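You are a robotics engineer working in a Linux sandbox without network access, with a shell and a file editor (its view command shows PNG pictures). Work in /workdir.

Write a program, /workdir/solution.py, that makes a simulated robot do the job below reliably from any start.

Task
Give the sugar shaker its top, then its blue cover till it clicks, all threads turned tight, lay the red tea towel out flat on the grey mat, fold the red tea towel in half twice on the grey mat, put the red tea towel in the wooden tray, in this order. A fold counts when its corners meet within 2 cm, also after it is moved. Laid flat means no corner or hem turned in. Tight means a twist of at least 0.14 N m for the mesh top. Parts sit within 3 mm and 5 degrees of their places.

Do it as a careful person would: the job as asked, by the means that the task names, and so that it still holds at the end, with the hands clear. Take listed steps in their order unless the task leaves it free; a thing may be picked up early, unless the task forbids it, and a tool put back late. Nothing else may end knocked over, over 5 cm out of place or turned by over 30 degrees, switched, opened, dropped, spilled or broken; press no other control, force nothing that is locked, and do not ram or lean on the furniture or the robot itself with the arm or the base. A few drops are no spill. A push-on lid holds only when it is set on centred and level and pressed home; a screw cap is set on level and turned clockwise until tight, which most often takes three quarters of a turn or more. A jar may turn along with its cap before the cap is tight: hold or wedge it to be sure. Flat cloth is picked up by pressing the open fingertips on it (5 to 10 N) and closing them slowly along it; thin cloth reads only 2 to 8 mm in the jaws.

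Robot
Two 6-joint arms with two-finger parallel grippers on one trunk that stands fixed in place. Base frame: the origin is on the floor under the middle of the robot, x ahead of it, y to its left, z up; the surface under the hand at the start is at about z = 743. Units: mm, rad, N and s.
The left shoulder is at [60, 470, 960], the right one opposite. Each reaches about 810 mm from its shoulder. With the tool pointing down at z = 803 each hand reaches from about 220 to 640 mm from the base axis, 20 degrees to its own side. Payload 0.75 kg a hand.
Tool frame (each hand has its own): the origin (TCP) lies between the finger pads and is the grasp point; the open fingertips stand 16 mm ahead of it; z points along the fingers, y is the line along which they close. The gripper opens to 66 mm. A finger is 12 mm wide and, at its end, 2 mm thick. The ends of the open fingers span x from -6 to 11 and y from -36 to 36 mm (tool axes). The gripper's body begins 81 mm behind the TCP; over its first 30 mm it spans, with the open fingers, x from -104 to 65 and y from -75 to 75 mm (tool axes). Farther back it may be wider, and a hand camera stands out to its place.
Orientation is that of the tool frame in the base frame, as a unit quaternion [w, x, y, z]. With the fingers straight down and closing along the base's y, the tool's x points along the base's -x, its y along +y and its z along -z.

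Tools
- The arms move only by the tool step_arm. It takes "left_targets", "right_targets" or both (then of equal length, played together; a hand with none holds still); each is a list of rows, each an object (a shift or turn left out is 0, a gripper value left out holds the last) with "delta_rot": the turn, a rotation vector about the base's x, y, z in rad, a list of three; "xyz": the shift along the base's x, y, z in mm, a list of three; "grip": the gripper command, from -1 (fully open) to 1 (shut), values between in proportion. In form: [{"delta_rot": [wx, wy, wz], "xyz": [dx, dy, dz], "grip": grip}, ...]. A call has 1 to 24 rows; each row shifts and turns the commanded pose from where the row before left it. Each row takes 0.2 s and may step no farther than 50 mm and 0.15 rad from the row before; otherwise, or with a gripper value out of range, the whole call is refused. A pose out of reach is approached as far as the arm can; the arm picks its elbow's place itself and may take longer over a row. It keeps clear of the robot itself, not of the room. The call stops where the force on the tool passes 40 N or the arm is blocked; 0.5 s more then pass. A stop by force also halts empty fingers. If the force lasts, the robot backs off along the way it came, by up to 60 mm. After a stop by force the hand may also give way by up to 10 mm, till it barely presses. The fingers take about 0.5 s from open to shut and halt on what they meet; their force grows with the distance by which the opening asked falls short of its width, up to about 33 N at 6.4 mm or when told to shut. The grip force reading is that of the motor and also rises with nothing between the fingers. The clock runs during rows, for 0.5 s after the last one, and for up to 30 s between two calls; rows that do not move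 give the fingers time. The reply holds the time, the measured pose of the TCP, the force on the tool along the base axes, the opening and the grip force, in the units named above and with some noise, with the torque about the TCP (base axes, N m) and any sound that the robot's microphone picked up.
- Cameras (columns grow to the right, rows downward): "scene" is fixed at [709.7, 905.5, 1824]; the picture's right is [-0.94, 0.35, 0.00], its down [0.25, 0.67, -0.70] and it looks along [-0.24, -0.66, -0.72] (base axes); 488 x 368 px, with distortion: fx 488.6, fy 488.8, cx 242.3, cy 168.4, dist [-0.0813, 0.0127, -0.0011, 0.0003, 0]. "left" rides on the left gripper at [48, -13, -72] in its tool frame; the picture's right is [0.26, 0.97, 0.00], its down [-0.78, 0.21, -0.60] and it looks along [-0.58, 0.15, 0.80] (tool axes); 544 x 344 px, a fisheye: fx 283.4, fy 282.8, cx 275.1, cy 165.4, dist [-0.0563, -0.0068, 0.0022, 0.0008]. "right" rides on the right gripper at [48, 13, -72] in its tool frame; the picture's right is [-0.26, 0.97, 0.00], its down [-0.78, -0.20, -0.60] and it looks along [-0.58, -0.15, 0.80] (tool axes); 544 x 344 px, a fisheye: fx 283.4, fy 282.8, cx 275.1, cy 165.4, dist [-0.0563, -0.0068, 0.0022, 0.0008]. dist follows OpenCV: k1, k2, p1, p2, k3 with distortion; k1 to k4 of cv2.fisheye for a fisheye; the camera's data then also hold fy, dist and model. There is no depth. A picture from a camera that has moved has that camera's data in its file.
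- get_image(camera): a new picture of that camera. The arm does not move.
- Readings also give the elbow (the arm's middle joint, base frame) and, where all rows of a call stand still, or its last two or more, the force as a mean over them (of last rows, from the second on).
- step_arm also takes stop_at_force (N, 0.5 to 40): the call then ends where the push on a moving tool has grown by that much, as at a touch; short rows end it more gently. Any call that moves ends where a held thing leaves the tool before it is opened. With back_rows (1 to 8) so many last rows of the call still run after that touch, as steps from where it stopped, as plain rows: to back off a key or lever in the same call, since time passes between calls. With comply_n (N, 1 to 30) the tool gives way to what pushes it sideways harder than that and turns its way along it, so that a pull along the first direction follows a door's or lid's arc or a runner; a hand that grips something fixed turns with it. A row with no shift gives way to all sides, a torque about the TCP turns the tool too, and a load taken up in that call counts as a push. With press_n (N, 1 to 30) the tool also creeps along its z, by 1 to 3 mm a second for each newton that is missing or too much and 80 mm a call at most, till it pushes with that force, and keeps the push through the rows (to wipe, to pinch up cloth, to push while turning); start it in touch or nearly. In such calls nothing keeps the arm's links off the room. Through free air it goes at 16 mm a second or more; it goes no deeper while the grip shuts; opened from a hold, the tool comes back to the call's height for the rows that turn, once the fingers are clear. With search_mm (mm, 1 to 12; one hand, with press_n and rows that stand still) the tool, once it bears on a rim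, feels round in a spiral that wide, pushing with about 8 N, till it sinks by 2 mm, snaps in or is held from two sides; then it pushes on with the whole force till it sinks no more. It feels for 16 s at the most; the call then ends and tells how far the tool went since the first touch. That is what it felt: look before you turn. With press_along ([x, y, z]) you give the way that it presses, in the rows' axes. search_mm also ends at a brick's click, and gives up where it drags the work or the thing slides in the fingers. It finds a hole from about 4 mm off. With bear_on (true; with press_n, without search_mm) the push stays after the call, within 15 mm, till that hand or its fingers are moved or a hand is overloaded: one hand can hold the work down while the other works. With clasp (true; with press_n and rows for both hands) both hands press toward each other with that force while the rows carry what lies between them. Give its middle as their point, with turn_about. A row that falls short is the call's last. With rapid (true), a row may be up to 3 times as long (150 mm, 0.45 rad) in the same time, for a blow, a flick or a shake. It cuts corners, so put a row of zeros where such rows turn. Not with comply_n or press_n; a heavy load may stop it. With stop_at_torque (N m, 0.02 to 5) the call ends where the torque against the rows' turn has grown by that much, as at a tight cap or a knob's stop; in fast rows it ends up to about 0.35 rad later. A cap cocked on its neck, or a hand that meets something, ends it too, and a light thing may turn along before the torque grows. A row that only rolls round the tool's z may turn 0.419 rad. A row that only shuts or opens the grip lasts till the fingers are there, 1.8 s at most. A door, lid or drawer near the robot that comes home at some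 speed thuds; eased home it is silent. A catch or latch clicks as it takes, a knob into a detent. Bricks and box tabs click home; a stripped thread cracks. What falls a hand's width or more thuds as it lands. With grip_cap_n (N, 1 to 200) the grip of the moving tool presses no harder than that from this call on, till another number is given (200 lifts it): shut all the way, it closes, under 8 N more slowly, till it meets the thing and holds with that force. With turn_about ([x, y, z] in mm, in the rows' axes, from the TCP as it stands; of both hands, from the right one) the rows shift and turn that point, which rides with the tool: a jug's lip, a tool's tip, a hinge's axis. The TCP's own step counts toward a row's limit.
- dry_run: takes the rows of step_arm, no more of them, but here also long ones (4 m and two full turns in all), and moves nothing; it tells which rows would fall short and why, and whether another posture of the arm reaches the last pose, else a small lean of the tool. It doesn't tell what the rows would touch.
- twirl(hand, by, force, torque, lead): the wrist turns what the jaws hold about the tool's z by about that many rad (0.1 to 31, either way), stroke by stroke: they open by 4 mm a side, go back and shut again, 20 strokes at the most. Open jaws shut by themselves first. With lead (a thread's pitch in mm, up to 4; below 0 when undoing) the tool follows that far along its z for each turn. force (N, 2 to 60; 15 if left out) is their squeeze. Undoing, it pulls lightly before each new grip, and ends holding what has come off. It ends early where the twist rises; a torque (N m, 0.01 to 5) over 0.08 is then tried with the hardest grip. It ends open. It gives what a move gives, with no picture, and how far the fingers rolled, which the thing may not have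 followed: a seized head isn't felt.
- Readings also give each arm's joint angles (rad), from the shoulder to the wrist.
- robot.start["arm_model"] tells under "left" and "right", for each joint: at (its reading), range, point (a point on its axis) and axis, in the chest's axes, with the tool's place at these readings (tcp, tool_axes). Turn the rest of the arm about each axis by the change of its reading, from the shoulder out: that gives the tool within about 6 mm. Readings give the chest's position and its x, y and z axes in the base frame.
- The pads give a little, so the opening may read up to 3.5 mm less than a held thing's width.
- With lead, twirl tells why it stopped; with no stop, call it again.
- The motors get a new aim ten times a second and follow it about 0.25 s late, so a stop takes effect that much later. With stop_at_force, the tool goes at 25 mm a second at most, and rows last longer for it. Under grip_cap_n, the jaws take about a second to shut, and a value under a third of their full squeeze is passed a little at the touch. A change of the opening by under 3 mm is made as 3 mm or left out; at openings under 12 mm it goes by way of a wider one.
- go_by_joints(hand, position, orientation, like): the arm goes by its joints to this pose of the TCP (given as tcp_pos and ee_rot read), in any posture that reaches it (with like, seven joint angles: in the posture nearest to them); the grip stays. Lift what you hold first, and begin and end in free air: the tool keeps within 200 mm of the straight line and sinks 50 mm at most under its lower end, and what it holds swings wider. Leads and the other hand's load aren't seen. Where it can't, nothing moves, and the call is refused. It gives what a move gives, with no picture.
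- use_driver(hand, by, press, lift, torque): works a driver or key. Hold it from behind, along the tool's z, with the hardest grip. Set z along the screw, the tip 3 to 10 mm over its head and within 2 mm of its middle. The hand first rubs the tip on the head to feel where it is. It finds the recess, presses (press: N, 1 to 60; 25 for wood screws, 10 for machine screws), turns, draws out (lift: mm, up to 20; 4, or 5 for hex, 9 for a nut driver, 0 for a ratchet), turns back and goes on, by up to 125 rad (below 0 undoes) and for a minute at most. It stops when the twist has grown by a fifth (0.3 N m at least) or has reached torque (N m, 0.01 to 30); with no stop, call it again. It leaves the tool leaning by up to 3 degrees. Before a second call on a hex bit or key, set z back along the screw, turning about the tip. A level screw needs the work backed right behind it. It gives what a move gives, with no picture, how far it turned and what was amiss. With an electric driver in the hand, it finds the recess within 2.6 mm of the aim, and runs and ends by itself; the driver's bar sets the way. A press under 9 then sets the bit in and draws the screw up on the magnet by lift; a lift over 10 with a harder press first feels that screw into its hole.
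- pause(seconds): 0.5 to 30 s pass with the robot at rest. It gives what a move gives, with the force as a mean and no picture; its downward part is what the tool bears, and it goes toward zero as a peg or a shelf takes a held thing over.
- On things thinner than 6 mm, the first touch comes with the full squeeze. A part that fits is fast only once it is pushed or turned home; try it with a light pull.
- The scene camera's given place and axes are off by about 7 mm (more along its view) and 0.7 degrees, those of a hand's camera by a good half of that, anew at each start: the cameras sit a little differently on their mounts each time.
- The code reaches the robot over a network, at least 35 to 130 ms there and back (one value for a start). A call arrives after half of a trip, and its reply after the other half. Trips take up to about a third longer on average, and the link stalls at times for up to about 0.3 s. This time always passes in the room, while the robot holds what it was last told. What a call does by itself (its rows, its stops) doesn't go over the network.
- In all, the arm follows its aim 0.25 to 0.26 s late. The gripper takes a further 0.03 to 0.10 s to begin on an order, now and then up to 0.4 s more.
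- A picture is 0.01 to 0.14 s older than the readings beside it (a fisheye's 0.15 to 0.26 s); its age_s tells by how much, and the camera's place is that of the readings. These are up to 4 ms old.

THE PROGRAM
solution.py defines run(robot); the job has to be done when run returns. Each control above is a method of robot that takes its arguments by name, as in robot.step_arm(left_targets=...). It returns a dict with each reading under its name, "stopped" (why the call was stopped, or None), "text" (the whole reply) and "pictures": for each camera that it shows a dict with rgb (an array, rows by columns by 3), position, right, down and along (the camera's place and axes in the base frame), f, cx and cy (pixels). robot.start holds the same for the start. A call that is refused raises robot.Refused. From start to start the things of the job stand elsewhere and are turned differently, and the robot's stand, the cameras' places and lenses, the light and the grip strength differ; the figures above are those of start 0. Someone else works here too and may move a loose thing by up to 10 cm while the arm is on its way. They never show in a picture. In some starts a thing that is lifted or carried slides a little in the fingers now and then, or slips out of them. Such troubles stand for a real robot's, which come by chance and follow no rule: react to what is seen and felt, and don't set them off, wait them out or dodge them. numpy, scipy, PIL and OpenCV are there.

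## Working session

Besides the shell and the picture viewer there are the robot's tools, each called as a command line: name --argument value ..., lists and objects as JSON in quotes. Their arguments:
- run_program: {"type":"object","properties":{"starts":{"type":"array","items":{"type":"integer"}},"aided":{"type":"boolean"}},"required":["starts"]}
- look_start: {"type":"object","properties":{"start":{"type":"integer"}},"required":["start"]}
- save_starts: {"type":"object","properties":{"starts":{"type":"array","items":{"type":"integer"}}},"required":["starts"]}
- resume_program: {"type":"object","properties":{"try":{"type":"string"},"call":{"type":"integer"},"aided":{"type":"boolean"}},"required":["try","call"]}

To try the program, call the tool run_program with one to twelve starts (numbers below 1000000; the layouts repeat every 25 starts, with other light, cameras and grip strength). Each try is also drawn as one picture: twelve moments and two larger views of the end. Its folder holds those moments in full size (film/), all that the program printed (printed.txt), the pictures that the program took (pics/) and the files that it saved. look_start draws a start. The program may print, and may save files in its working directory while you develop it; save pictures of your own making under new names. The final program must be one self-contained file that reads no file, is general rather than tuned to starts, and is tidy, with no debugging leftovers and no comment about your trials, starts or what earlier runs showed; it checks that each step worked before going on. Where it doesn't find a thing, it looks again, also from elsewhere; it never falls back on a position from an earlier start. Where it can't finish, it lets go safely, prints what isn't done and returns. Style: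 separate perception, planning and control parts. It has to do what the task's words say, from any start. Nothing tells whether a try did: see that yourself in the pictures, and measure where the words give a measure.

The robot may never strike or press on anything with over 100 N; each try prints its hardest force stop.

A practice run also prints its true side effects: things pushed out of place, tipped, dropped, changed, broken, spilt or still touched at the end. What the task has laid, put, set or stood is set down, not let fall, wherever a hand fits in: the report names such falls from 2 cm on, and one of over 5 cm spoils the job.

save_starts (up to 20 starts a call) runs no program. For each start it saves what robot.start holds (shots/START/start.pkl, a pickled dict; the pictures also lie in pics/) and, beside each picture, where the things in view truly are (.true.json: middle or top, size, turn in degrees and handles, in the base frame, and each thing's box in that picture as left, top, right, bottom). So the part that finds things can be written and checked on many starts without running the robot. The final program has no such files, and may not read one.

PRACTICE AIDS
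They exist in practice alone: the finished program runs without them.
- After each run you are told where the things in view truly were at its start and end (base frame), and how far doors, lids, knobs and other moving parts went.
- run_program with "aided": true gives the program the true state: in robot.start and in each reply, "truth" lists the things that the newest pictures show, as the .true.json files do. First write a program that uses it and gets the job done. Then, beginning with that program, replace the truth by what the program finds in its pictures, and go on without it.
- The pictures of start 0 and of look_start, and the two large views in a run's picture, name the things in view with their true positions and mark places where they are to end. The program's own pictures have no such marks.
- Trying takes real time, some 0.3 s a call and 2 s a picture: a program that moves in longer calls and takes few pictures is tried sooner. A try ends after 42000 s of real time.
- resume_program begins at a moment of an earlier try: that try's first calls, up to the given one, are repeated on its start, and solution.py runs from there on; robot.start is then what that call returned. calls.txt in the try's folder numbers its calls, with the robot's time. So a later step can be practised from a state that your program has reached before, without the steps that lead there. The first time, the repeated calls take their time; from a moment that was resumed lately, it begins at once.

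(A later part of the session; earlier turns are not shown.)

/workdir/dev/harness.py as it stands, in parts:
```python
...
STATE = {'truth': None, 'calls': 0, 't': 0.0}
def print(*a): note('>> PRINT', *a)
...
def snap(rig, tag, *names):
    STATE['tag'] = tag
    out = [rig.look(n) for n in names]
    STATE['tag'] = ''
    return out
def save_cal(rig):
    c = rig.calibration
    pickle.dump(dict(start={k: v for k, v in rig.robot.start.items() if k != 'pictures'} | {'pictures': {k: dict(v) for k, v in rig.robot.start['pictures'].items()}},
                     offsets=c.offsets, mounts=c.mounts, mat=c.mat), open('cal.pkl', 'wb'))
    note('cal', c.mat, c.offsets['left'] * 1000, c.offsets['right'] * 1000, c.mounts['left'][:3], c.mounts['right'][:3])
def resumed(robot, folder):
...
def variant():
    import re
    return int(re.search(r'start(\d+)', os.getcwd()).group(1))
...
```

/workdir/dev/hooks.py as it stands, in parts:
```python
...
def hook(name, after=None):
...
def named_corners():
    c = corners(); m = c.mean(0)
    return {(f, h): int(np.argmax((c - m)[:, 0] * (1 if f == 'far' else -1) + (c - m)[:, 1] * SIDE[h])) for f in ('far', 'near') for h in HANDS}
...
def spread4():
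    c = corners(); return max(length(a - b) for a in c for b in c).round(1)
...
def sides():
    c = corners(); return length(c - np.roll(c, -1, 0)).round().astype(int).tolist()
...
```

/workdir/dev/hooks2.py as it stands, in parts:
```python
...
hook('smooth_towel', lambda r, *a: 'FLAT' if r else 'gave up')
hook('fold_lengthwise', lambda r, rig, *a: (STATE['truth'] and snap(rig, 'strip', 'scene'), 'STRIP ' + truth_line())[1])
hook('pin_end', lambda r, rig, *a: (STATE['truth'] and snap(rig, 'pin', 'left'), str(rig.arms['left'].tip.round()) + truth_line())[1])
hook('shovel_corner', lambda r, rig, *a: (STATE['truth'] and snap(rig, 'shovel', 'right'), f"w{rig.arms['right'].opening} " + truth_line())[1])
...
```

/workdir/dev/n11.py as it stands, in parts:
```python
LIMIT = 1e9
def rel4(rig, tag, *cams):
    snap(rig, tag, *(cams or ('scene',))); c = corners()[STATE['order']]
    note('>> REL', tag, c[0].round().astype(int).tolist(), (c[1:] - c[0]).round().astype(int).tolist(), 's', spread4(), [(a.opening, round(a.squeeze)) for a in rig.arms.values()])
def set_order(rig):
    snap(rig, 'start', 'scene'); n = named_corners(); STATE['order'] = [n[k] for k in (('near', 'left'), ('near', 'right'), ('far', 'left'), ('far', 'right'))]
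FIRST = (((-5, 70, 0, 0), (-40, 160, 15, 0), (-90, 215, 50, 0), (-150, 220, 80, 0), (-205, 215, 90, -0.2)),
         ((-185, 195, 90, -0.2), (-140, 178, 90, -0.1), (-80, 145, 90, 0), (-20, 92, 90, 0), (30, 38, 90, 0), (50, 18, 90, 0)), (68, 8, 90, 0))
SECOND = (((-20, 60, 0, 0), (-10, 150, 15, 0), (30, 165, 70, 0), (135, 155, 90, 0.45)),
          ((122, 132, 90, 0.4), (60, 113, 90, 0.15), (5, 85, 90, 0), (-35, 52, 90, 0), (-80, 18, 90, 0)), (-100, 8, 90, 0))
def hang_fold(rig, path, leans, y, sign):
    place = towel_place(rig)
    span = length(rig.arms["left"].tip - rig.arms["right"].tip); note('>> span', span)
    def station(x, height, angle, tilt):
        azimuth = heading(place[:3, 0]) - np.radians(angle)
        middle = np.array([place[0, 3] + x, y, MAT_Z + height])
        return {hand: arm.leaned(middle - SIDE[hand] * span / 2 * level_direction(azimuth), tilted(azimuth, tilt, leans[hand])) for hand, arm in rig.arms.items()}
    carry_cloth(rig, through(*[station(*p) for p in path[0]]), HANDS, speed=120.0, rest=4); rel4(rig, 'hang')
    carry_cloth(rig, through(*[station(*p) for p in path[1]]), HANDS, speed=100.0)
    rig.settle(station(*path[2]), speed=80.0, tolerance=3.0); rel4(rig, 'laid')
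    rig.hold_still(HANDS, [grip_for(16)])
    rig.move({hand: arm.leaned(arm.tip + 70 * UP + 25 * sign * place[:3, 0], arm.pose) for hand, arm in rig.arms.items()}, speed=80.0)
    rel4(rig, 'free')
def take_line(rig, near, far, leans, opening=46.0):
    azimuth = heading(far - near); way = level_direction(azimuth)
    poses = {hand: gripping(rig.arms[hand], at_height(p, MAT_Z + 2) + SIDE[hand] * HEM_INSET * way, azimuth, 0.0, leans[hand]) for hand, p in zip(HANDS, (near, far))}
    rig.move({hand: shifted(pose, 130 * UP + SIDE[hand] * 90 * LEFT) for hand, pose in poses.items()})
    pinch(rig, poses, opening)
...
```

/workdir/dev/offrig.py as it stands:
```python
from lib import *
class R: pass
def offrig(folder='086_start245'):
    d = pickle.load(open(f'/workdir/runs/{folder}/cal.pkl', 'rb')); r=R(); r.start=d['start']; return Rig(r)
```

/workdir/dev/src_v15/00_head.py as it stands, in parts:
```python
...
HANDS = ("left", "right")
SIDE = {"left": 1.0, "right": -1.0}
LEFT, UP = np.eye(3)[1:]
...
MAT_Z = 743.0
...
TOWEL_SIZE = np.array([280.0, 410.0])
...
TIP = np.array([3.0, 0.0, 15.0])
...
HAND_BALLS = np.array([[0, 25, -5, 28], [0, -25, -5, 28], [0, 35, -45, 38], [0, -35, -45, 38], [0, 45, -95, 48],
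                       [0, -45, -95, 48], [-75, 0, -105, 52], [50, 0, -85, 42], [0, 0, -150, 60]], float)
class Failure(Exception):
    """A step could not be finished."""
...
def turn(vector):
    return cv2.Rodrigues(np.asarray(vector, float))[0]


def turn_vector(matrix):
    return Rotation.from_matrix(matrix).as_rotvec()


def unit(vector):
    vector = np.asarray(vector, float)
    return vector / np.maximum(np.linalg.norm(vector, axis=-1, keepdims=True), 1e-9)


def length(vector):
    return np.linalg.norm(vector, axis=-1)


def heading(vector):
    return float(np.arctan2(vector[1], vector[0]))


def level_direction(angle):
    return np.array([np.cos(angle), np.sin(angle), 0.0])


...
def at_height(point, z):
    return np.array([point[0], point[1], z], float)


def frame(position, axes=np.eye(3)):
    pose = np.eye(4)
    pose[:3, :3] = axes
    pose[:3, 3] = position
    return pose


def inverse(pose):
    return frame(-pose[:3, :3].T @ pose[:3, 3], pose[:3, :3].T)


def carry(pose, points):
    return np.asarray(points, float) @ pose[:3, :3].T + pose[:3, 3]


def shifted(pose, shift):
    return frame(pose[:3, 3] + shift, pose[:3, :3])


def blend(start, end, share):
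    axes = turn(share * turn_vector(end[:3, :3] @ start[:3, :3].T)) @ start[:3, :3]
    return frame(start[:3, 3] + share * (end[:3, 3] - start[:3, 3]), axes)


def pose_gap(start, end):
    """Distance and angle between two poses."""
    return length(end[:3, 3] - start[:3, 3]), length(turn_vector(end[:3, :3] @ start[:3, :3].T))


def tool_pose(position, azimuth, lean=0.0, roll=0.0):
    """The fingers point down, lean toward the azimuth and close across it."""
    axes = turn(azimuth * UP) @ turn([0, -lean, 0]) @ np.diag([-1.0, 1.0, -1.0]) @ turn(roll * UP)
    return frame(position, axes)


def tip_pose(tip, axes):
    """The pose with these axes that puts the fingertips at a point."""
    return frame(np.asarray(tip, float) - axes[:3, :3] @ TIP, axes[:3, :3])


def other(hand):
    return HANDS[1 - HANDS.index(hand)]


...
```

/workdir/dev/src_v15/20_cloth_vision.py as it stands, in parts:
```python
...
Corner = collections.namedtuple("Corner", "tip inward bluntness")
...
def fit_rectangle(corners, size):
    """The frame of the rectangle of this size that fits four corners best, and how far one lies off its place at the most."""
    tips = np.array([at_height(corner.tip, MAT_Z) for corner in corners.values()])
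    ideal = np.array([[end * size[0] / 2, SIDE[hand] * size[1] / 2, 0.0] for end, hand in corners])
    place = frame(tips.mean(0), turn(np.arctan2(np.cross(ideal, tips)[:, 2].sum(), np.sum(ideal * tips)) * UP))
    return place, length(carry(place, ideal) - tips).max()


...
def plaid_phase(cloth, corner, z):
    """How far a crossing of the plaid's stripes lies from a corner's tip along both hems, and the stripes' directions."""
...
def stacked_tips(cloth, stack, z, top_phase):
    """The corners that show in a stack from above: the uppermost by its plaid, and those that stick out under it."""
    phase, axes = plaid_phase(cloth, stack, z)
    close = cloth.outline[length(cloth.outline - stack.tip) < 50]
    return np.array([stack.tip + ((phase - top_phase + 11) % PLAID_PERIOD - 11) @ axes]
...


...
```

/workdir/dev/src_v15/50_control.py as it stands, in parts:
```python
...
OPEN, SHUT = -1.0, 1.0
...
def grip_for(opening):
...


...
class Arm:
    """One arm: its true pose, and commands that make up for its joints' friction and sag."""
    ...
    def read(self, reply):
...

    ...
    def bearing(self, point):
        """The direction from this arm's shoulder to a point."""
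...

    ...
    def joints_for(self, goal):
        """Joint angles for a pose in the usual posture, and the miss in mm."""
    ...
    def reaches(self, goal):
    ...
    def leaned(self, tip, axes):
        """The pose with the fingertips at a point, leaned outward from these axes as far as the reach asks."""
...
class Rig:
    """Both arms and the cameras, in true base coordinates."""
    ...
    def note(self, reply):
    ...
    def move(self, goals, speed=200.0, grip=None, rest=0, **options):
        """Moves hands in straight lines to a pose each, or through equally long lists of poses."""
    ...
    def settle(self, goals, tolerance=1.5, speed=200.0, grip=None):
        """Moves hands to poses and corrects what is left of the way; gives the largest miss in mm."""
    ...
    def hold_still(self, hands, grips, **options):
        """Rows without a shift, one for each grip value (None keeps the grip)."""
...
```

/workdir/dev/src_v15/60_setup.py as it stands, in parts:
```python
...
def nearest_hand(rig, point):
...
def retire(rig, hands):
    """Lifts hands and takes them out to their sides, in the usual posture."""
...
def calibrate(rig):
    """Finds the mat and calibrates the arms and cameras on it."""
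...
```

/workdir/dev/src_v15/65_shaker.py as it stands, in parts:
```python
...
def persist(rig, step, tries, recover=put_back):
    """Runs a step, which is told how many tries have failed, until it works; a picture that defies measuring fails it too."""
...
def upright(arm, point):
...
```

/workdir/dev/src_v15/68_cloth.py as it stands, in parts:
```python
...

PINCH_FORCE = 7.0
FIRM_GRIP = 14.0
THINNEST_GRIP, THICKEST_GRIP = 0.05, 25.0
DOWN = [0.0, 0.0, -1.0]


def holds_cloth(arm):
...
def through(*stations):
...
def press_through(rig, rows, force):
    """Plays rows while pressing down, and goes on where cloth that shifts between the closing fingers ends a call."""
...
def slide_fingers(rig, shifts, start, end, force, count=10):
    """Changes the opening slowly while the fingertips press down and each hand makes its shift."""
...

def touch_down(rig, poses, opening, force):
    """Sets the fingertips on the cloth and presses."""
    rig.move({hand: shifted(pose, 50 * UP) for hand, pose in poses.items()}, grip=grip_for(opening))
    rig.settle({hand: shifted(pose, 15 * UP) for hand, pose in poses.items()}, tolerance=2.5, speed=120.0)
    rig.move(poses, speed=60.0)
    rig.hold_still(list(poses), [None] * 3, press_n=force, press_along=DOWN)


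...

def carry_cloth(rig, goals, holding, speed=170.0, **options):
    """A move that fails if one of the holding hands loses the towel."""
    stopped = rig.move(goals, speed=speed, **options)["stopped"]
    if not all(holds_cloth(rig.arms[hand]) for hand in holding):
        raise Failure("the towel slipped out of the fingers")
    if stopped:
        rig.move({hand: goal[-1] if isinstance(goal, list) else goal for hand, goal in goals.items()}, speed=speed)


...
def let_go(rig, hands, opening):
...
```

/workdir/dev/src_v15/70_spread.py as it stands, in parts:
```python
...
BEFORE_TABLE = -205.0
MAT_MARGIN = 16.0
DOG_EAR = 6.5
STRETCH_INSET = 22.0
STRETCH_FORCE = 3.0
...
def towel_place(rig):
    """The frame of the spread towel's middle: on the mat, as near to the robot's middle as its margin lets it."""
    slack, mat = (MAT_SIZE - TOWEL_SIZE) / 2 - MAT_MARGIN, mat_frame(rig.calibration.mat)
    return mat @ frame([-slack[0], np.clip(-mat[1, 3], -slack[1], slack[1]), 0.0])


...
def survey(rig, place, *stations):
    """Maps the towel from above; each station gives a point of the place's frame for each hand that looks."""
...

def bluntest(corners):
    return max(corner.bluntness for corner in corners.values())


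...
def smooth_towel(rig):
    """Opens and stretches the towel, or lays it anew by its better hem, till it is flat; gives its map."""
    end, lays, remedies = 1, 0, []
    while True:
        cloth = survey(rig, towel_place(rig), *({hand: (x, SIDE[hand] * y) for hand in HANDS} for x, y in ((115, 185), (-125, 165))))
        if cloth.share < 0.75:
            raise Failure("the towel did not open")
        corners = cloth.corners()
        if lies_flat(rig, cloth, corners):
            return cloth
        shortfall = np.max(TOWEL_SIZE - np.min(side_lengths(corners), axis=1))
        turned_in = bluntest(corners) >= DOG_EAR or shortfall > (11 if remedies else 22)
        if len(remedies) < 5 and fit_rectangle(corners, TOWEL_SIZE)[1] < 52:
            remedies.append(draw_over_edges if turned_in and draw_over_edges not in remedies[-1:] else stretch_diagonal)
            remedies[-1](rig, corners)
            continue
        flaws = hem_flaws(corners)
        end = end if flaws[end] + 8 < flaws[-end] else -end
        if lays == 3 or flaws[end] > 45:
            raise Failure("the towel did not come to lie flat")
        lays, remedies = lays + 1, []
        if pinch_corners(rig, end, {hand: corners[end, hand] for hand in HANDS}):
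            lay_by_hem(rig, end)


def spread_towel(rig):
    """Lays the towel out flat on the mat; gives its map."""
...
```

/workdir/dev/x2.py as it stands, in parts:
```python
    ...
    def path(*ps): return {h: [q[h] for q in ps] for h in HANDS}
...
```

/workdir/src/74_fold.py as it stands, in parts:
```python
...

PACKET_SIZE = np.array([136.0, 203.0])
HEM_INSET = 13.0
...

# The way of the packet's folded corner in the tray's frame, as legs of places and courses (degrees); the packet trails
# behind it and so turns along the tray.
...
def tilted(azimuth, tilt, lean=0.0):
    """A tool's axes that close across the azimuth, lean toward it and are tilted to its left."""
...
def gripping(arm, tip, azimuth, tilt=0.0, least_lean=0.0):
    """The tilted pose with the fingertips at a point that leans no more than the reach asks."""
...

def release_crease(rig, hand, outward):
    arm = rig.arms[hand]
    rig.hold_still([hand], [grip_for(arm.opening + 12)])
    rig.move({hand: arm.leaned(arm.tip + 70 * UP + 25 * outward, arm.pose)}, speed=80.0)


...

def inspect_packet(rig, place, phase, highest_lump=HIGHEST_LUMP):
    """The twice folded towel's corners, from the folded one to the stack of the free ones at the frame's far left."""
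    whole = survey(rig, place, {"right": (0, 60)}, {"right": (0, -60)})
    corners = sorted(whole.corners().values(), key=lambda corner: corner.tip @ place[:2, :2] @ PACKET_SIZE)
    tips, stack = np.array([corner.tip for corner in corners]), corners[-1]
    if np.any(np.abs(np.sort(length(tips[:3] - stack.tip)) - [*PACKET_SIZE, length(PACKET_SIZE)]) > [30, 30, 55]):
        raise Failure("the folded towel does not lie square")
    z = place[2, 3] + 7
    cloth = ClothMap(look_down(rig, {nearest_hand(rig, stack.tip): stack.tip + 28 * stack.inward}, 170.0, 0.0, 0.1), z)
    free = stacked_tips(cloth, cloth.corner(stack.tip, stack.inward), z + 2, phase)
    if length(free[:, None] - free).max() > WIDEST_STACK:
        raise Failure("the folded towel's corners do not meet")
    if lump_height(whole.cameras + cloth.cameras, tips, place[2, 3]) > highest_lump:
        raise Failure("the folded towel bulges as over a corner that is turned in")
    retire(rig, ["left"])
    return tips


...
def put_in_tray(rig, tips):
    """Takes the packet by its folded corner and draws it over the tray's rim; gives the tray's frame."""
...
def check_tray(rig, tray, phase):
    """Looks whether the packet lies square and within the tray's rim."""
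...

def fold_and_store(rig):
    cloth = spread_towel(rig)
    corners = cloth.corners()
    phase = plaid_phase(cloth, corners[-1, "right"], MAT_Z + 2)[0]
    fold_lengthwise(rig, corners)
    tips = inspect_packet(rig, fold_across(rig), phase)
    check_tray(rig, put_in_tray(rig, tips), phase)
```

```bash
cd /workdir && python3 - <<'EOF'
import sys,re; sys.path.insert(0,'dev'); from ed import sub
f='src/68_cloth.py'
s=open(f).read()
a=s.index('def touch_down'); b=s.index('def carry_cloth')
s=s[:a]+'''def aiming_row(arm, pose, pitch):
    """The row that takes a pressing tool to a pose, less the pitch by which its arm gives way outward."""
    outward = level_direction(arm.bearing(arm.tip))
    return {"xyz": at_height(pose[:3, 3] - arm.position - PITCH_LEVER * pitch * outward, 0.001).tolist(),
            "delta_rot": (turn_vector(pose[:3, :3] @ arm.pose[:3, :3].T) - pitch * np.cross(outward, UP)).tolist()}


def touch_down(rig, poses, opening, force):
    """Sets the fingertips on the cloth and presses."""
    rig.move({hand: shifted(pose, 50 * UP) for hand, pose in poses.items()}, grip=grip_for(opening))
    rig.settle({hand: shifted(pose, 15 * UP) for hand, pose in poses.items()}, tolerance=2.5, speed=120.0)
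    rig.move(poses, speed=60.0)
    press_through(rig, {hand: [aiming_row(rig.arms[hand], pose, force * PITCH_PER_NEWTON), STILL, STILL]
                        for hand, pose in poses.items()}, force)


def tighten(rig, hands, opening):
    """Makes closed fingers grip firmly; lets go again unless all hands hold cloth."""
    for arm in [rig.arms[hand] for hand in hands] * 2:
        if arm.squeeze < FIRM_GRIP:
            rig.hold_still([arm.hand], [grip_for(arm.opening + 4), SHUT, None])
    held = all(holds_cloth(rig.arms[hand]) for hand in hands)
    if not held:
        let_go(rig, hands, opening)
    return held


def pinch(rig, poses, opening, shifts=None):
    """Presses the open fingertips on the cloth and closes them slowly along it; tells whether all hands hold it."""
    if any(pose is None for pose in poses.values()):
        return False
    touch_down(rig, poses, opening, PINCH_FORCE)
    slide_fingers(rig, shifts or dict.fromkeys(poses, np.zeros(3)), opening, 0.0, PINCH_FORCE)
    return tighten(rig, list(poses), opening)


def pinch_evenly(rig, poses, opening):
    """A pinch in which the fingers bear and draw by turns, so that it gathers all layers alike from both sides."""
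    touch_down(rig, poses, opening, GATHER_FORCE)
    for openings in np.linspace(opening, 0.0, 13)[1:].reshape(2, 6):
        rows = {}
        for hand, pose in poses.items():
            stroke = opening / 24 * unit(at_height(pose[:3, 1], 0)) * (ROCKING > 0)
            rock = ROCKING * unit(np.cross(pose[:3, 1], UP))
            closing = [{"xyz": (sign * stroke + 0.001 * UP).tolist(), "grip": grip_for(width)} for sign, width in zip(np.repeat((1, -1), 3), openings)]
            first = aiming_row(rig.arms[hand], tip_pose(carry(pose, TIP), turn(rock) @ pose[:3, :3]), GATHER_FORCE * PITCH_PER_NEWTON)
            rows[hand] = [first, STILL, *closing[:3], dict(STILL, delta_rot=(-2 * rock).tolist()), STILL, *closing[3:], STILL]
        press_through(rig, rows, GATHER_FORCE)
    return tighten(rig, list(poses), opening)


'''+s[b:]
s=s.replace('PINCH_FORCE = 7.0\n','PINCH_FORCE = 7.0\nGATHER_FORCE = 8.0\nROCKING = 0.025\nPITCH_PER_NEWTON = 0.0013\nPITCH_LEVER = 250.0\n').replace('DOWN = [0.0, 0.0, -1.0]\n','DOWN = [0.0, 0.0, -1.0]\nSTILL = {"xyz": [0.0, 0.0, 0.0]}\n')
open(f,'w').write(s)

f='src/74_fold.py'
s=open(f).read()
a=s.index('PACKET_SIZE ='); b=s.index("# The way of the packet's folded corner")
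s=s[:a]+'''HALF_SIZE = np.array([202.0, 280.0])
PACKET_SIZE = np.array([136.0, 203.0])
HEM_INSET = 13.0
HAND_CLEARANCE = 5.0
TWO_LAYERS = 3.5
WIDEST_STACK = 15.5
HIGHEST_LUMP = 4.5

# A fold: the opening of its pinches, the base's y along which it is laid, and the way of its crease while it is hung up and
# while it is laid down. A point of the way is a place ahead of the flat towel's middle, a height, the share of a quarter
# turn and a tilt. The hems come down at a flat angle, so that they trail.
Fold = collections.namedtuple("Fold", "opening y hanging_up laying")
FIRST_FOLD = Fold(46.0, -55.0,
                  ((-5, 70, 0, 0), (-40, 160, 0.17, 0), (-90, 215, 0.55, 0), (-150, 220, 0.9, 0), (-205, 215, 1, -0.2)),
                  ((-185, 195, 1, -0.2), (-140, 178, 1, -0.1), (-80, 145, 1, 0), (-20, 92, 1, 0), (30, 38, 1, 0),
                   (50, 18, 1, 0), (68, 8, 1, 0)))
SECOND_FOLD = Fold(56.0, -30.0,
                   ((-20, 60, 0, 0), (-10, 150, 0.17, 0), (30, 165, 0.78, 0), (135, 155, 1, 0.45)),
                   ((122, 132, 1, 0.4), (60, 113, 1, 0.15), (5, 85, 1, 0), (-35, 52, 1, 0), (-80, 18, 1, 0), (-100, 8, 1, 0)))

'''+s[b:]
a=s.index('def release_crease'); b=s.index('def inspect_packet')
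s=s[:a]+'''def hand_gap(one, two):
    """How much room is left between two hands in these poses."""
    centres, radii = HAND_BALLS[:, :3], HAND_BALLS[:, 3]
    return np.min(length(carry(one, centres)[:, None] - carry(two, centres)) - radii[:, None] - radii)


def midline_poses(rig, corners, far_hand):
    """Pinches at the middles of the far and the near edge; the near hand leans away from the other as far as it must."""
    near, far = (at_height((corners[end, "left"].tip + corners[end, "right"].tip) / 2, MAT_Z + 2) for end in (-1, 1))
    way = unit(far - near)
    far_pose = gripping(rig.arms[far_hand], far - HEM_INSET * way, heading(way))
    for lean in np.arange(0.1, 1.2, 0.05):
        near_pose = gripping(rig.arms[other(far_hand)], near + HEM_INSET * way, heading(way), 0.0, lean)
        if hand_gap(near_pose, far_pose) > HAND_CLEARANCE:
            return {other(far_hand): near_pose, far_hand: far_pose}
    raise Failure("the hands have no room side by side")


def fold_in_half(rig, corners, far_hand, fold):
    """Hangs the towel up by its midline, turns it square to the robot and lays it down doubled; gives the crease's frame."""
    poses, place = midline_poses(rig, corners, far_hand), towel_place(rig)
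    rig.move({hand: shifted(pose, 130 * UP + SIDE[hand] * 90 * LEFT) for hand, pose in poses.items()})
    if not pinch_evenly(rig, poses, fold.opening):
        raise Failure("the fingers closed without the towel")
    near, far = (carry(pose, TIP) for pose in poses.values())
    to_crease = inverse(frame((near + far) / 2, turn(heading(far - near) * UP)))

    def crease(x, height, share, tilt):
        return frame([place[0, 3] + x, fold.y, MAT_Z + height],
                     place[:3, :3] @ turn(SIDE[far_hand] * share * np.pi / 2 * UP) @ turn([-SIDE[far_hand] * tilt, 0, 0]))

    def station(*point):
        held = {hand: crease(*point) @ to_crease @ pose for hand, pose in poses.items()}
        return {hand: rig.arms[hand].leaned(carry(pose, TIP), pose) for hand, pose in held.items()}

    carry_cloth(rig, through(*[station(*point) for point in fold.hanging_up]), HANDS, speed=120.0, rest=4)
    carry_cloth(rig, through(*[station(*point) for point in fold.laying[:-1]]), HANDS, speed=100.0)
    rig.settle(station(*fold.laying[-1]), speed=80.0, tolerance=3.0)
    rig.hold_still(HANDS, [grip_for(16.0)])
    start, end = fold.laying[0][0], fold.laying[-1][0]
    rig.move(station(end + 25 * np.sign(end - start), 78, 1, 0), speed=80.0)
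    rig.move({hand: tool_pose([380.0, SIDE[hand] * 260, 900.0], 0.0) for hand in HANDS})
    return frame(crease(end, 0, 1, 0)[:3, 3], place[:3, :3])


def stack_gap(cloth, corner, z, phase):
    tips = stacked_tips(cloth, corner, z, phase)
    return length(tips[:, None] - tips).max()


def inspect_half(rig, crease, phases):
    """Checks the once folded towel, whose crease is its far edge; gives its corners."""
    cloth = survey(rig, crease, *({hand: (x, SIDE[hand] * y) for hand in HANDS} for x, y in ((0, 165), (-180, 155))))
    corners = cloth.corners()
    gaps = [stack_gap(cloth, corners[-1, hand], MAT_Z + 4, phases[hand]) for hand in HANDS]
    if fit_rectangle(corners, HALF_SIZE)[1] > 25:
        raise Failure("the first fold did not come out square")
    return corners


'''+s[b:]
a=s.index('def fold_and_store')
s=s[:a]+'''def fold_and_store(rig):
    cloth = spread_towel(rig)
    corners, far_hand = cloth.corners(), nearest_hand(rig, cloth.centre)
    phases = {hand: plaid_phase(cloth, corners[SIDE[hand] * SIDE[far_hand], far_hand], MAT_Z + 2)[0] for hand in HANDS}
    corners = inspect_half(rig, fold_in_half(rig, corners, far_hand, FIRST_FOLD), phases)
    crease = fold_in_half(rig, corners, "right", SECOND_FOLD)
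    retire(rig, ["left"])
    tips = inspect_packet(rig, crease @ frame([55.0, 0.0, 0.0]), phases["left"])
    check_tray(rig, put_in_tray(rig, tips), phases["left"])
'''
open(f,'w').write(s)
EOF
sed -n '/^def inspect_packet/,/^def find_tray/p;/^def check_tray/,/^def fold_and/p' src/74_fold.py; dev/build.sh; head -20 dev/lib.py
cat > dev/v70.py <<'EOF'
from offrig import *
rig = offrig()
def P(l, x): return tip_pose([x,0,0], tool_pose(np.zeros(3),0,l))
print('worked', hand_gap(P(.1,0),P(.45,255)), hand_gap(P(.55,0),P(.1,175)))
def lean(p): return round(float(np.arccos(min(1,-p[2,2]))),2)
for mat in ((443,-60),(443,40),(493,-110)):
  rig.calibration.mat = np.array([*mat,0.0]); place = towel_place(rig)
  for name,fold,size,c0 in (('1',FIRST_FOLD,TOWEL_SIZE,place[:2,3]),('2',SECOND_FOLD,HALF_SIZE,np.array([place[0,3]-20,-57]))):
    for d in ((0,0),(15,15),(15,-15),(-15,-15)):
        c = c0+d
        cs = {(e,h): Corner(c+[e*size[0]/2,SIDE[h]*size[1]/2],None,0) for e in (1,-1) for h in HANDS}
        fh = nearest_hand(rig,c)
        try: poses = midline_poses(rig,cs,fh)
        except Failure as e: print(mat,name,d,e); continue
        near, far = (carry(pose, TIP) for pose in poses.values())
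        tc = inverse(frame((near + far) / 2, turn(heading(far - near) * UP))); out=[]
        for x,h,s,t in fold.hanging_up+fold.laying:
            cr = frame([place[0, 3] + x, fold.y, MAT_Z + h], turn(SIDE[fh] * s * np.pi / 2 * UP) @ turn([-SIDE[fh] * t, 0, 0]))
            q={}
            for hand,p in poses.items():
                p = cr@tc@p
                try: q[hand]=rig.arms[hand].leaned(carry(p,TIP),p); g=pose_gap(q[hand],p)[1]
                except Failure: g=9; q[hand]=p
                if g>0.01: out.append(f'{hand[0]}({x},{h}):{g:.2f}')
            if hand_gap(*q.values())<0: out.append(f'gap{hand_gap(*q.values()):.0f}')
        print(mat,name,d,fh,[lean(p) for p in poses.values()],[rig.arms[h].reaches(shifted(p, 130 * UP + SIDE[h] * 90 * LEFT)) and rig.arms[h].reaches(shifted(p, 50 * UP)) for h,p in poses.items()].count(False),*out)
EOF
cd dev && python3 v70.py
```

```text
def inspect_packet(rig, place, phase, highest_lump=HIGHEST_LUMP):
    """The twice folded towel's corners, from the folded one to the stack of the free ones at the frame's far left."""
    whole = survey(rig, place, {"right": (0, 60)}, {"right": (0, -60)})
    corners = sorted(whole.corners().values(), key=lambda corner: corner.tip @ place[:2, :2] @ PACKET_SIZE)
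    tips, stack = np.array([corner.tip for corner in corners]), corners[-1]
    if np.any(np.abs(np.sort(length(tips[:3] - stack.tip)) - [*PACKET_SIZE, length(PACKET_SIZE)]) > [30, 30, 55]):
        raise Failure("the folded towel does not lie square")
    z = place[2, 3] + 7
    cloth = ClothMap(look_down(rig, {nearest_hand(rig, stack.tip): stack.tip + 28 * stack.inward}, 170.0, 0.0, 0.1), z)
    free = stacked_tips(cloth, cloth.corner(stack.tip, stack.inward), z + 2, phase)
    if length(free[:, None] - free).max() > WIDEST_STACK:
        raise Failure("the folded towel's corners do not meet")
    if lump_height(whole.cameras + cloth.cameras, tips, place[2, 3]) > highest_lump:
        raise Failure("the folded towel bulges as over a corner that is turned in")
    retire(rig, ["left"])
    return tips


def find_tray(rig, hint=None):
def check_tray(rig, tray, phase):
    """Looks whether the packet lies square and within the tray's rim."""
    tray = find_tray(rig, tray)
    tips = inspect_packet(rig, tray @ frame(np.zeros(3), turn(np.pi / 2 * UP)), phase, 2 * HIGHEST_LUMP)
    tips = (tips - tray[:2, 3]) @ tray[:2, :2]
    if np.any(np.abs(tips) > TRAY_SIZE / 2 + 18) or length(tips.mean(0)) > 58:
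        raise Failure("the folded towel does not lie within the tray")


def fold_and_store(rig):
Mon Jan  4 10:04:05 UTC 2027
import glob,os
_src=''.join(open(f).read() for f in sorted(glob.glob('/workdir/src/[0-8]*.py')))
exec(compile(_src,'lib','exec'))
import pickle,json,time,sys
from mont import mont
np.set_printoptions(precision=2,suppress=True,linewidth=200)
def bgr(a): return np.clip(a[...,::-1],0,255).astype(np.uint8).copy()
def looks(run):
    L=pickle.load(open(f'/workdir/runs/{run}/looks.pkl','rb'))
    for l in L:
        c=Camera.__new__(Camera); c.__dict__.update(l['cam'])
        if c.rgb.ndim<3: c.rgb=cv2.imdecode(c.rgb,1)[...,::-1]; c.clear=cv2.imdecode(c.clear,0)
        c.rgb=c.rgb.astype(np.float32); c.clear=c.clear.astype(np.float32); l['cam']=c
        l['T']={t['name']:t for t in l['truth'] or []}
        if 'red tea towel' in l['T'] and 'grey mat' in l['T']:
            m=l['T']['grey mat']; true=frame(m['top'],turn(np.radians(m['yaw']+90)*UP)); l['to_cal']=mat_frame(l['mat'])@inverse(true)
            l['corners']=carry(l['to_cal'],np.array(l['T']['red tea towel']['own_corners']))
    return L
def label(im,t):
    cv2.putText(im,t,(4,14),0,0.5,(0,0,0),3); cv2.putText(im,t,(4,14),0,0.5,(0,255,255),1); return im
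worked 10.423000532302737 30.235382248682996
(443, -60) 1 (0, 0) right [0.15, 0.5] 0
(443, -60) 1 (15, 15) the towel lies out of reach
(443, -60) 1 (15, -15) right [0.15, 0.5] 0
(443, -60) 1 (-15, -15) right [0.1, 0.35] 0
(443, -60) 2 (0, 0) right [0.4, 0.1] 0 r(-20,60):0.10 r(-10,150):0.10
(443, -60) 2 (15, 15) right [0.45, 0.25] 0 r(-10,150):0.05 r(30,165):0.05
(443, -60) 2 (15, -15) right [0.4, 0.1] 0 r(-20,60):0.10 r(-10,150):0.10
(443, -60) 2 (-15, -15) right [0.35, 0.0] 0 r(-20,60):0.15 r(-10,150):0.15
(443, 40) 1 (0, 0) left [0.35, 0.7] 0 l(-5,70):0.35 gap-7 l(-40,160):0.20 gap-1 l(-90,215):0.20 l(-150,220):0.05 l(-205,215):0.10 l(-185,195):0.10 l(-140,178):0.05 l(-80,145):0.15 l(-20,92):0.30 l(30,38):0.45 l(50,18):0.50 l(68,8):0.60
(443, 40) 1 (15, 15) left [0.35, 0.7] 0 l(-5,70):0.35 gap-7 l(-40,160):0.20 gap-1 l(-90,215):0.20 l(-150,220):0.05 l(-205,215):0.10 l(-185,195):0.10 l(-140,178):0.05 l(-80,145):0.15 l(-20,92):0.30 l(30,38):0.45 l(50,18):0.50 l(68,8):0.60
(443, 40) 1 (15, -15) the towel lies out of reach
(443, 40) 1 (-15, -15) left [0.45, 0.85] 0 l(-5,70):9.00 l(-40,160):0.15 l(-90,215):0.25 l(-150,220):0.20 l(-205,215):0.25 l(-185,195):0.20 l(-140,178):0.20 l(-80,145):0.30 l(-20,92):0.40 l(30,38):0.60 l(50,18):1.50 l(68,8):1.45
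(443, 40) 2 (0, 0) right [0.4, 0.1] 0 r(-20,60):0.10 r(-10,150):0.10
(443, 40) 2 (15, 15) right [0.45, 0.25] 0 r(-10,150):0.05 r(30,165):0.05
(443, 40) 2 (15, -15) right [0.4, 0.1] 0 r(-20,60):0.10 r(-10,150):0.10
(443, 40) 2 (-15, -15) right [0.35, 0.0] 0 r(-20,60):0.15 r(-10,150):0.15
(493, -110) 1 (0, 0) the towel lies out of reach
(493, -110) 1 (15, 15) right [0.55, 0.8] 0 r(30,38):0.30 r(50,18):0.40 r(68,8):0.50
(493, -110) 1 (15, -15) the towel lies out of reach
(493, -110) 1 (-15, -15) the towel lies out of reach
(493, -110) 2 (0, 0) right [0.55, 0.35] 0 r(-20,60):0.10 gap-4 r(-10,150):0.15 gap-5 r(30,165):0.25 r(135,155):0.25 r(122,132):0.25 r(60,113):0.15 r(5,85):0.05
(493, -110) 2 (15, 15) right [0.75, 0.55] 0 r(-10,150):0.05 r(30,165):0.35 r(135,155):0.50 r(122,132):0.45 r(60,113):0.30 r(5,85):0.20 r(-35,52):0.05
(493, -110) 2 (15, -15) the towel lies out of reach
(493, -110) 2 (-15, -15) right [0.4, 0.2] 0 r(-20,60):0.20 gap-11 r(-10,150):0.25 gap-7 r(30,165):0.20 r(135,155):0.15 r(122,132):0.10 r(60,113):0.05
```

```bash
cd /workdir && python3 - <<'EOF'
import sys,re; sys.path.insert(0,'dev'); from ed import sub
f='src/74_fold.py'
s=open(f).read()
a=s.index('# A fold: the opening'); b=s.index("# The way of the packet's folded corner")
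s=s[:a]+'''# A fold: the size of the cloth before it, the opening of its pinches, and the base's y and the way along which its crease
# is laid down. The way has places ahead of the flat towel's middle, heights and tilts; the hems come down at a flat angle,
# so that they trail.
Fold = collections.namedtuple("Fold", "size opening y way")
FIRST_FOLD = Fold(TOWEL_SIZE, 46.0, -55.0, ((-205, 215, -0.2), (-185, 195, -0.2), (-140, 178, -0.1), (-80, 145, 0),
                                            (-20, 92, 0), (30, 38, 0), (50, 18, 0), (68, 8, 0)))
SECOND_FOLD = Fold(HALF_SIZE, 56.0, -30.0, ((135, 155, 0.45), (122, 132, 0.4), (60, 113, 0.15), (5, 85, 0), (-35, 52, 0),
                                            (-80, 18, 0), (-100, 8, 0)))

# How a crease is hung up: shares of the way to where it is to hang, and of its height there.
HOIST = ((0.0, 0.35), (0.17, 0.85), (0.55, 1.03), (0.85, 1.03), (1.0, 1.0))

'''+s[b:]
a=s.index('def midline_poses'); b=s.index('def stack_gap')
s=s[:a]+'''def midline_poses(rig, corners, far_hand):
    """Pinches at the middles of the near and the far edge that lean as little as reach and room ask, or None."""
    near, far = (at_height((corners[end, "left"].tip + corners[end, "right"].tip) / 2, MAT_Z + 2) for end in (-1, 1))
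    way, poses = unit(far - near), {}
    for hand, tip in ((far_hand, far - HEM_INSET * way), (other(far_hand), near + HEM_INSET * way)):
        leaning = (tip_pose(tip, tilted(heading(way), 0.0, lean)) for lean in np.arange(0.0, STEEPEST_LEAN, 0.05))
        poses[hand] = next((pose for pose in leaning if all(hand_gap(pose, taken) > HAND_CLEARANCE for taken in poses.values())
                            and rig.arms[hand].reaches(pose)), None)
        if poses[hand] is None:
            return None
    return poses


def draw_within_reach(rig, corners, far_hand, size):
    """Slides the towel nearer and turns its far edge toward the hand that is to take it; gives its corners."""
    place = fit_rectangle(corners, size)[0]
    goal = frame([place[0, 3] - 12, SIDE[far_hand] * FOLDING_Y, MAT_Z], turn(0.2 * SIDE[far_hand] * UP))
    spots = {hand: [-0.15 * size[0], 0.4 * SIDE[hand] * size[1], 3.0] for hand in HANDS}
    points = {hand: carry(place, spot) for hand, spot in spots.items()}
    touch_down(rig, {hand: arm.leaned(points[hand], upright(arm, points[hand])) for hand, arm in rig.arms.items()},
               0.0, STRETCH_FORCE)
    slide_fingers(rig, {hand: carry(goal, spots[hand]) - points[hand] for hand in HANDS}, 0.0, 0.0, STRETCH_FORCE)
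    return survey_corners(rig, goal, size).corners()


def fold_in_half(rig, corners, far_hand, fold):
    """Hangs the towel up by its midline, turns it square to the robot and lays it down doubled; gives the crease's frame."""
    poses = (midline_poses(rig, corners, far_hand)
             or midline_poses(rig, draw_within_reach(rig, corners, far_hand, fold.size), far_hand))
    if poses is None:
        raise Failure("the towel lies out of reach")
    rig.move({hand: shifted(pose, 130 * UP + SIDE[hand] * 90 * LEFT) for hand, pose in poses.items()})
    if not pinch_evenly(rig, poses, fold.opening):
        raise Failure("the fingers closed without the towel")
    place, (left, right) = towel_place(rig), (carry(poses[hand], TIP) for hand in HANDS)
    midline = frame((left + right) / 2, turn((heading(left - right) - np.pi / 2) * UP))
    holds = {hand: inverse(midline) @ pose for hand, pose in poses.items()}
    righted = {**holds, far_hand: tip_pose(carry(holds[far_hand], TIP), tilted(SIDE[far_hand] * np.pi / 2, 0.0))}

    def crease(x, height, tilt):
        return frame([place[0, 3] + x, fold.y, MAT_Z + height], place[:3, :3] @ turn(-tilt * LEFT))

    def station(line, share=1.0):
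        held = {hand: line @ blend(holds[hand], righted[hand], share) for hand in HANDS}
        return {hand: rig.arms[hand].leaned(carry(pose, TIP), pose) for hand, pose in held.items()}

    def hoisted(share, rise):
        line = blend(midline, crease(*fold.way[0]), share)
        return station(frame(at_height(line[:3, 3], MAT_Z + rise * fold.way[0][1]), line[:3, :3]), share)

    carry_cloth(rig, through(*[hoisted(*shares) for shares in HOIST]), HANDS, speed=120.0, rest=4)
    carry_cloth(rig, through(*[station(crease(*point)) for point in fold.way[1:-1]]), HANDS, speed=100.0)
    laid = crease(*fold.way[-1])
    rig.settle(station(laid), speed=80.0, tolerance=3.0)
    rig.hold_still(HANDS, [grip_for(16.0)])
    onward = np.sign(fold.way[-1][0] - fold.way[0][0]) * place[:3, 0]
    rig.move(through(station(shifted(laid, 70 * UP + 25 * onward)),
                     {hand: tool_pose([380.0, SIDE[hand] * 260.0, 900.0], -SIDE[hand] * 0.6) for hand in HANDS}), speed=120.0)
    return laid


'''+s[b:]
s=s.replace('''survey(rig, crease, *({hand: (x, SIDE[hand] * y) for hand in HANDS} for x, y in ((0, 165), (-180, 155))))''','survey_corners(rig, crease @ frame([-85.0, 0.0, 0.0]), HALF_SIZE)')
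s=s.replace('HAND_CLEARANCE = 5.0\n','HAND_CLEARANCE = 10.0\nSTEEPEST_LEAN = 0.68\n')
open(f,'w').write(s)
f='src/70_spread.py'
sub(f,'''        cloth = survey(rig, towel_place(rig), *({hand: (x, SIDE[hand] * y) for hand in HANDS} for x, y in ((115, 185), (-125, 165))))
''','''        cloth = survey_corners(rig, towel_place(rig), TOWEL_SIZE)
''')
sub(f,'''def bluntest(''','''def survey_corners(rig, place, size):
    """Maps a rectangle of cloth with a close look at each of its corners."""
    stations = (size / 2 - [25.0, 20.0], size / 2 * [-1, 1] + [15.0, -40.0])
    return survey(rig, place, *({hand: (x, SIDE[hand] * max(y, 155.0)) for hand in HANDS} for x, y in stations))


def bluntest(''')
sub(f,'''on the mat, as near to the robot's middle as its margin lets it."""''','''on the mat, near the robot and a little to one hand's side."""''')
sub(f,'np.clip(-mat[1, 3], -slack[1], slack[1])','np.clip(np.copysign(FOLDING_Y, mat[1, 3]) - mat[1, 3], -slack[1], slack[1])')
sub(f,'MAT_MARGIN = 16.0\n','MAT_MARGIN = 16.0\nFOLDING_Y = 57.0\n')
f='dev/hooks2.py'
s=open(f).read()
s='\n'.join(l for l in s.split('\n') if not l.startswith(("hook('fold_lengthwise'","hook('pin_end'")))
s+='''
def rel4(rig, tag, *cams):
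    if not STATE['truth']: return
    snap(rig, tag, *(cams or ('scene',))); c = corners()[STATE['order']]
    note('>> REL', tag, c[0].round().astype(int).tolist(), (c[1:] - c[0]).round().astype(int).tolist(), 's', spread4(), [(a.opening, round(a.squeeze)) for a in rig.arms.values()])
_fold = fold_in_half
def fold_in_half(rig, c, far_hand, fold):
    if fold is FIRST_FOLD and STATE['truth']:
        n = named_corners(); a, b = ('near', 'far')[::int(-SIDE[far_hand])]
        STATE['order'] = [n[k] for k in ((a, far_hand), (a, other(far_hand)), (b, other(far_hand)), (b, far_hand))]
    if fold is FIRST_FOLD: STATE['folds'] = STATE.get('folds', 0) + 1; vary()
    rel4(rig, 'before'); r = _fold(rig, c, far_hand, fold); rel4(rig, 'FOLD%d' % (1 if fold is FIRST_FOLD else 2)); return r
def vary(): pass
_even = pinch_evenly
def pinch_evenly(rig, poses, opening):
    STATE['poses'] = poses
    try: r = _even(rig, poses, opening)
    finally: STATE['poses'] = None
    note('>> EVEN', r, *[f"{h} {carry(p, TIP).round()} lean {np.arccos(min(1, -p[2, 2])):.2f}" for h, p in poses.items()]); rel4(rig, 'pinched', *HANDS); return r
_press = press_through
def press_through(rig, rows, force):
    _press(rig, rows, force); poses = STATE.get('poses')
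    if poses: note('>> LP', *['%s w%.1f tilt %.3f drift %s' % (h, a.opening, a.pose[2, 1], (a.tip - carry(poses[h], TIP)).round()) for h, a in rig.arms.items()])
hook('draw_within_reach'); hook('lump_height', lambda r, *a: round(r, 1))
hook('inspect_half'); hook('inspect_packet'); hook('put_in_tray', lambda r, rig, *a: rel4(rig, 'TRAY', 'right'))
'''
open(f,'w').write(s)
EOF
cat > dev/x10.py <<'EOF'
LIMIT = 760
def vary():
    global ROCKING
    ROCKING = 0.025 * ((variant() + STATE['folds']) % 2); note('>> VARY', ROCKING)
def again(rig):
    fold_and_store(rig)
    if STATE['t'] < 480: raise Failure('again')
def experiment(robot):
    rig = Rig(robot); calibrate(rig); save_cal(rig)
    persist(rig, lambda count: again(rig), 12, put_towel_down)
EOF
cat > dev/n16.py <<'EOF'
LIMIT = 1e9
def spread_towel(rig): return survey_corners(rig, towel_place(rig), TOWEL_SIZE)
def experiment(robot):
    rig = resumed(robot, '100_start%d' % variant()); snap(rig, 'start', 'scene'); fold_and_store(rig)
EOF
dev/build.sh hooks hooks2 n16
cat > dev/v70.py <<'EOF'
from offrig import *
import lib
rig = offrig()
def lean(p): return round(float(np.arccos(min(1,-p[2,2]))),2)
out=[]
_l=Arm.leaned
def leaned(self,tip,axes):
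    p=_l(self,tip,axes); g=pose_gap(p,frame([0,0,0],axes[:3,:3]))[1]
    if g>0.11: out.append(f'{self.hand[0]}{np.round(tip).astype(int)[[0,2]]}:{g:.2f}')
    j=self.joints_for(p)[0]
    if abs(j[5])>2.5: out.append(f'j5 {j[5]:.1f}')
    return p
Arm.leaned=leaned
def move(goals,*a,**k):
    g={h:(v if isinstance(v,list) else [v]) for h,v in goals.items()}
    for p,q in zip(g['left'],g['right']):
        if hand_gap(p,q)<0: out.append(f'gap{hand_gap(p,q):.0f}')
rig.move=rig.settle=move; rig.hold_still=lambda *a,**k:0
lib.carry_cloth=lambda rig,g,*a,**k: move(g)
lib.pinch_evenly=lambda rig,poses,o: out.append([lean(p) for p in poses.values()]) or True
lib.touch_down=lib.slide_fingers=lambda *a,**k:0
def rect(place,size): return {(e,h): Corner(carry(place,[e*size[0]/2,SIDE[h]*size[1]/2,0])[:2],None,0) for e in (1,-1) for h in HANDS}
class S:
    def __init__(s,rig,p,size): s.corners=lambda: rect(p,size); out.append('DRAW')
lib.survey_corners=S
for mat in ((443,-60),(443,40),(493,-110)):
  rig.calibration.mat = np.array([*mat,0.0]); place = towel_place(rig)
  for name,fold,c0 in (('1',FIRST_FOLD,place[:2,3]),('2',SECOND_FOLD,np.array([place[0,3]-20,-57]))):
    for d in ((0,0),(12,12),(12,-12),(-12,-12)):
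        c = c0+d; out.clear(); fh = nearest_hand(rig,c)
        try: fold_in_half(rig,rect(frame([*c,0]),fold.size),fh,fold)
        except Failure as e: out.append(e)
        print(mat,name,d,fh,*out)
EOF
cd dev && python3 v70.py
```

```text
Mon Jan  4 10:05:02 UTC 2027
(443, -60) 1 (0, 0) right [0.4, 0.05]
(443, -60) 1 (12, 12) right [0.55, 0.25]
(443, -60) 1 (12, -12) right [0.4, 0.1]
(443, -60) 1 (-12, -12) right [0.25, 0.0]
(443, -60) 2 (0, 0) right [0.1, 0.4] j5 2.5
(443, -60) 2 (12, 12) right [0.2, 0.45] j5 2.5
(443, -60) 2 (12, -12) right [0.1, 0.4] j5 2.5
(443, -60) 2 (-12, -12) right [0.0, 0.35] j5 2.5
(443, 40) 1 (0, 0) left [0.4, 0.05] j5 2.6 j5 2.6 j5 2.6 j5 2.5
(443, 40) 1 (12, 12) left [0.4, 0.1] j5 2.6 j5 2.6 j5 2.6 j5 2.5
(443, 40) 1 (12, -12) left [0.55, 0.25] j5 2.6 j5 2.6 j5 2.6 j5 2.5
(443, 40) 1 (-12, -12) left [0.4, 0.05] j5 2.6 j5 2.6 j5 2.6 j5 2.5
(443, 40) 2 (0, 0) right [0.1, 0.4] j5 2.5
(443, 40) 2 (12, 12) right [0.2, 0.45] j5 2.5
(443, 40) 2 (12, -12) right [0.1, 0.4] j5 2.5
(443, 40) 2 (-12, -12) right [0.0, 0.35] j5 2.5
(493, -110) 1 (0, 0) right DRAW the towel lies out of reach
(493, -110) 1 (12, 12) right DRAW the towel lies out of reach
(493, -110) 1 (12, -12) right DRAW the towel lies out of reach
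(493, -110) 1 (-12, -12) right DRAW [0.55, 0.25] l[567 821]:0.15
(493, -110) 2 (0, 0) right [0.35, 0.6]
(493, -110) 2 (12, 12) right DRAW [0.3, 0.55]
(493, -110) 2 (12, -12) right [0.35, 0.6]
(493, -110) 2 (-12, -12) right [0.25, 0.5]
```

```bash
cd /workdir && sed -i 's/place\[0, 3\] - 12, SIDE\[far_hand\] \* FOLDING_Y, MAT_Z\], turn(0.2 \* SIDE/place[0, 3] - 22, SIDE[far_hand] * FOLDING_Y, MAT_Z], turn(0.3 * SIDE/' src/74_fold.py && dev/build.sh hooks hooks2 n16 && cd dev && python3 v70.py | tail -8; sed -n 149,153p ../runs/101_start254/calls.txt
```

```text
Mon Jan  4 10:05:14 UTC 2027
(493, -110) 1 (0, 0) right DRAW [0.55, 0.25] l[567 821]:0.15
(493, -110) 1 (12, 12) right DRAW the towel lies out of reach
(493, -110) 1 (12, -12) right DRAW the towel lies out of reach
(493, -110) 1 (-12, -12) right DRAW [0.4, 0.05] l[542 751]:0.15 l[567 821]:0.25
(493, -110) 2 (0, 0) right [0.35, 0.6]
(493, -110) 2 (12, 12) right DRAW [0.2, 0.45]
(493, -110) 2 (12, -12) right [0.35, 0.6]
(493, -110) 2 (-12, -12) right [0.25, 0.5]
149 236.0 s step_arm
150 236.0 s get_image
151 236.1 s get_image
152 237.2 s pause
153 237.2 s get_image
```

resume_program --try "100_start254" --call 151 --aided true

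```text
start 254: the program ran to its end; ended at 401 s after 102 calls; force stops 1, the hardest at 40 N; side effects: none; picture: runs/107_start254/film.png
truly, at the start (base frame, mm): shaker can middle [657.0, -384.0, 781.0], turned -100.0 degrees; mesh top middle [618.0, -460.0, 750.0], turned -96.0 degrees; blue cover middle [580.0, 264.0, 746.0], turned -94.0 degrees; red tea towel middle [428.0, 341.0, 762.0], its own corners [[390.0, 315.0, 742.0], [424.0, 227.0, 741.0], [496.0, 242.0, 770.0], [512.0, 443.0, 741.0]], 26% lying open; grey mat top [443.0, -60.0, 743.0], turned -90.0 degrees; linen tray top [414.0, -473.0, 745.0], turned -92.0 degrees; wooden tray middle [414.0, -473.0, 752.0], turned -92.0 degrees
truly, at the end (base frame, mm): shaker can middle [657.0, -384.0, 781.0], turned -100.0 degrees; mesh top middle [618.0, -460.0, 750.0], turned -96.0 degrees; blue cover middle [580.0, 264.0, 746.0], turned -94.0 degrees; red tea towel middle [415.0, -504.0, 750.0], its own corners [[323.0, -437.0, 754.0], [314.0, -440.0, 748.0], [322.0, -433.0, 747.0], [324.0, -428.0, 751.0]], 27% lying open; grey mat top [443.0, -60.0, 743.0], turned -90.0 degrees; linen tray top [414.0, -473.0, 745.0], turned -92.0 degrees; wooden tray middle [414.0, -473.0, 752.0], turned -92.0 degrees
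EXC Failure("the folded towel's corners do not meet")
```

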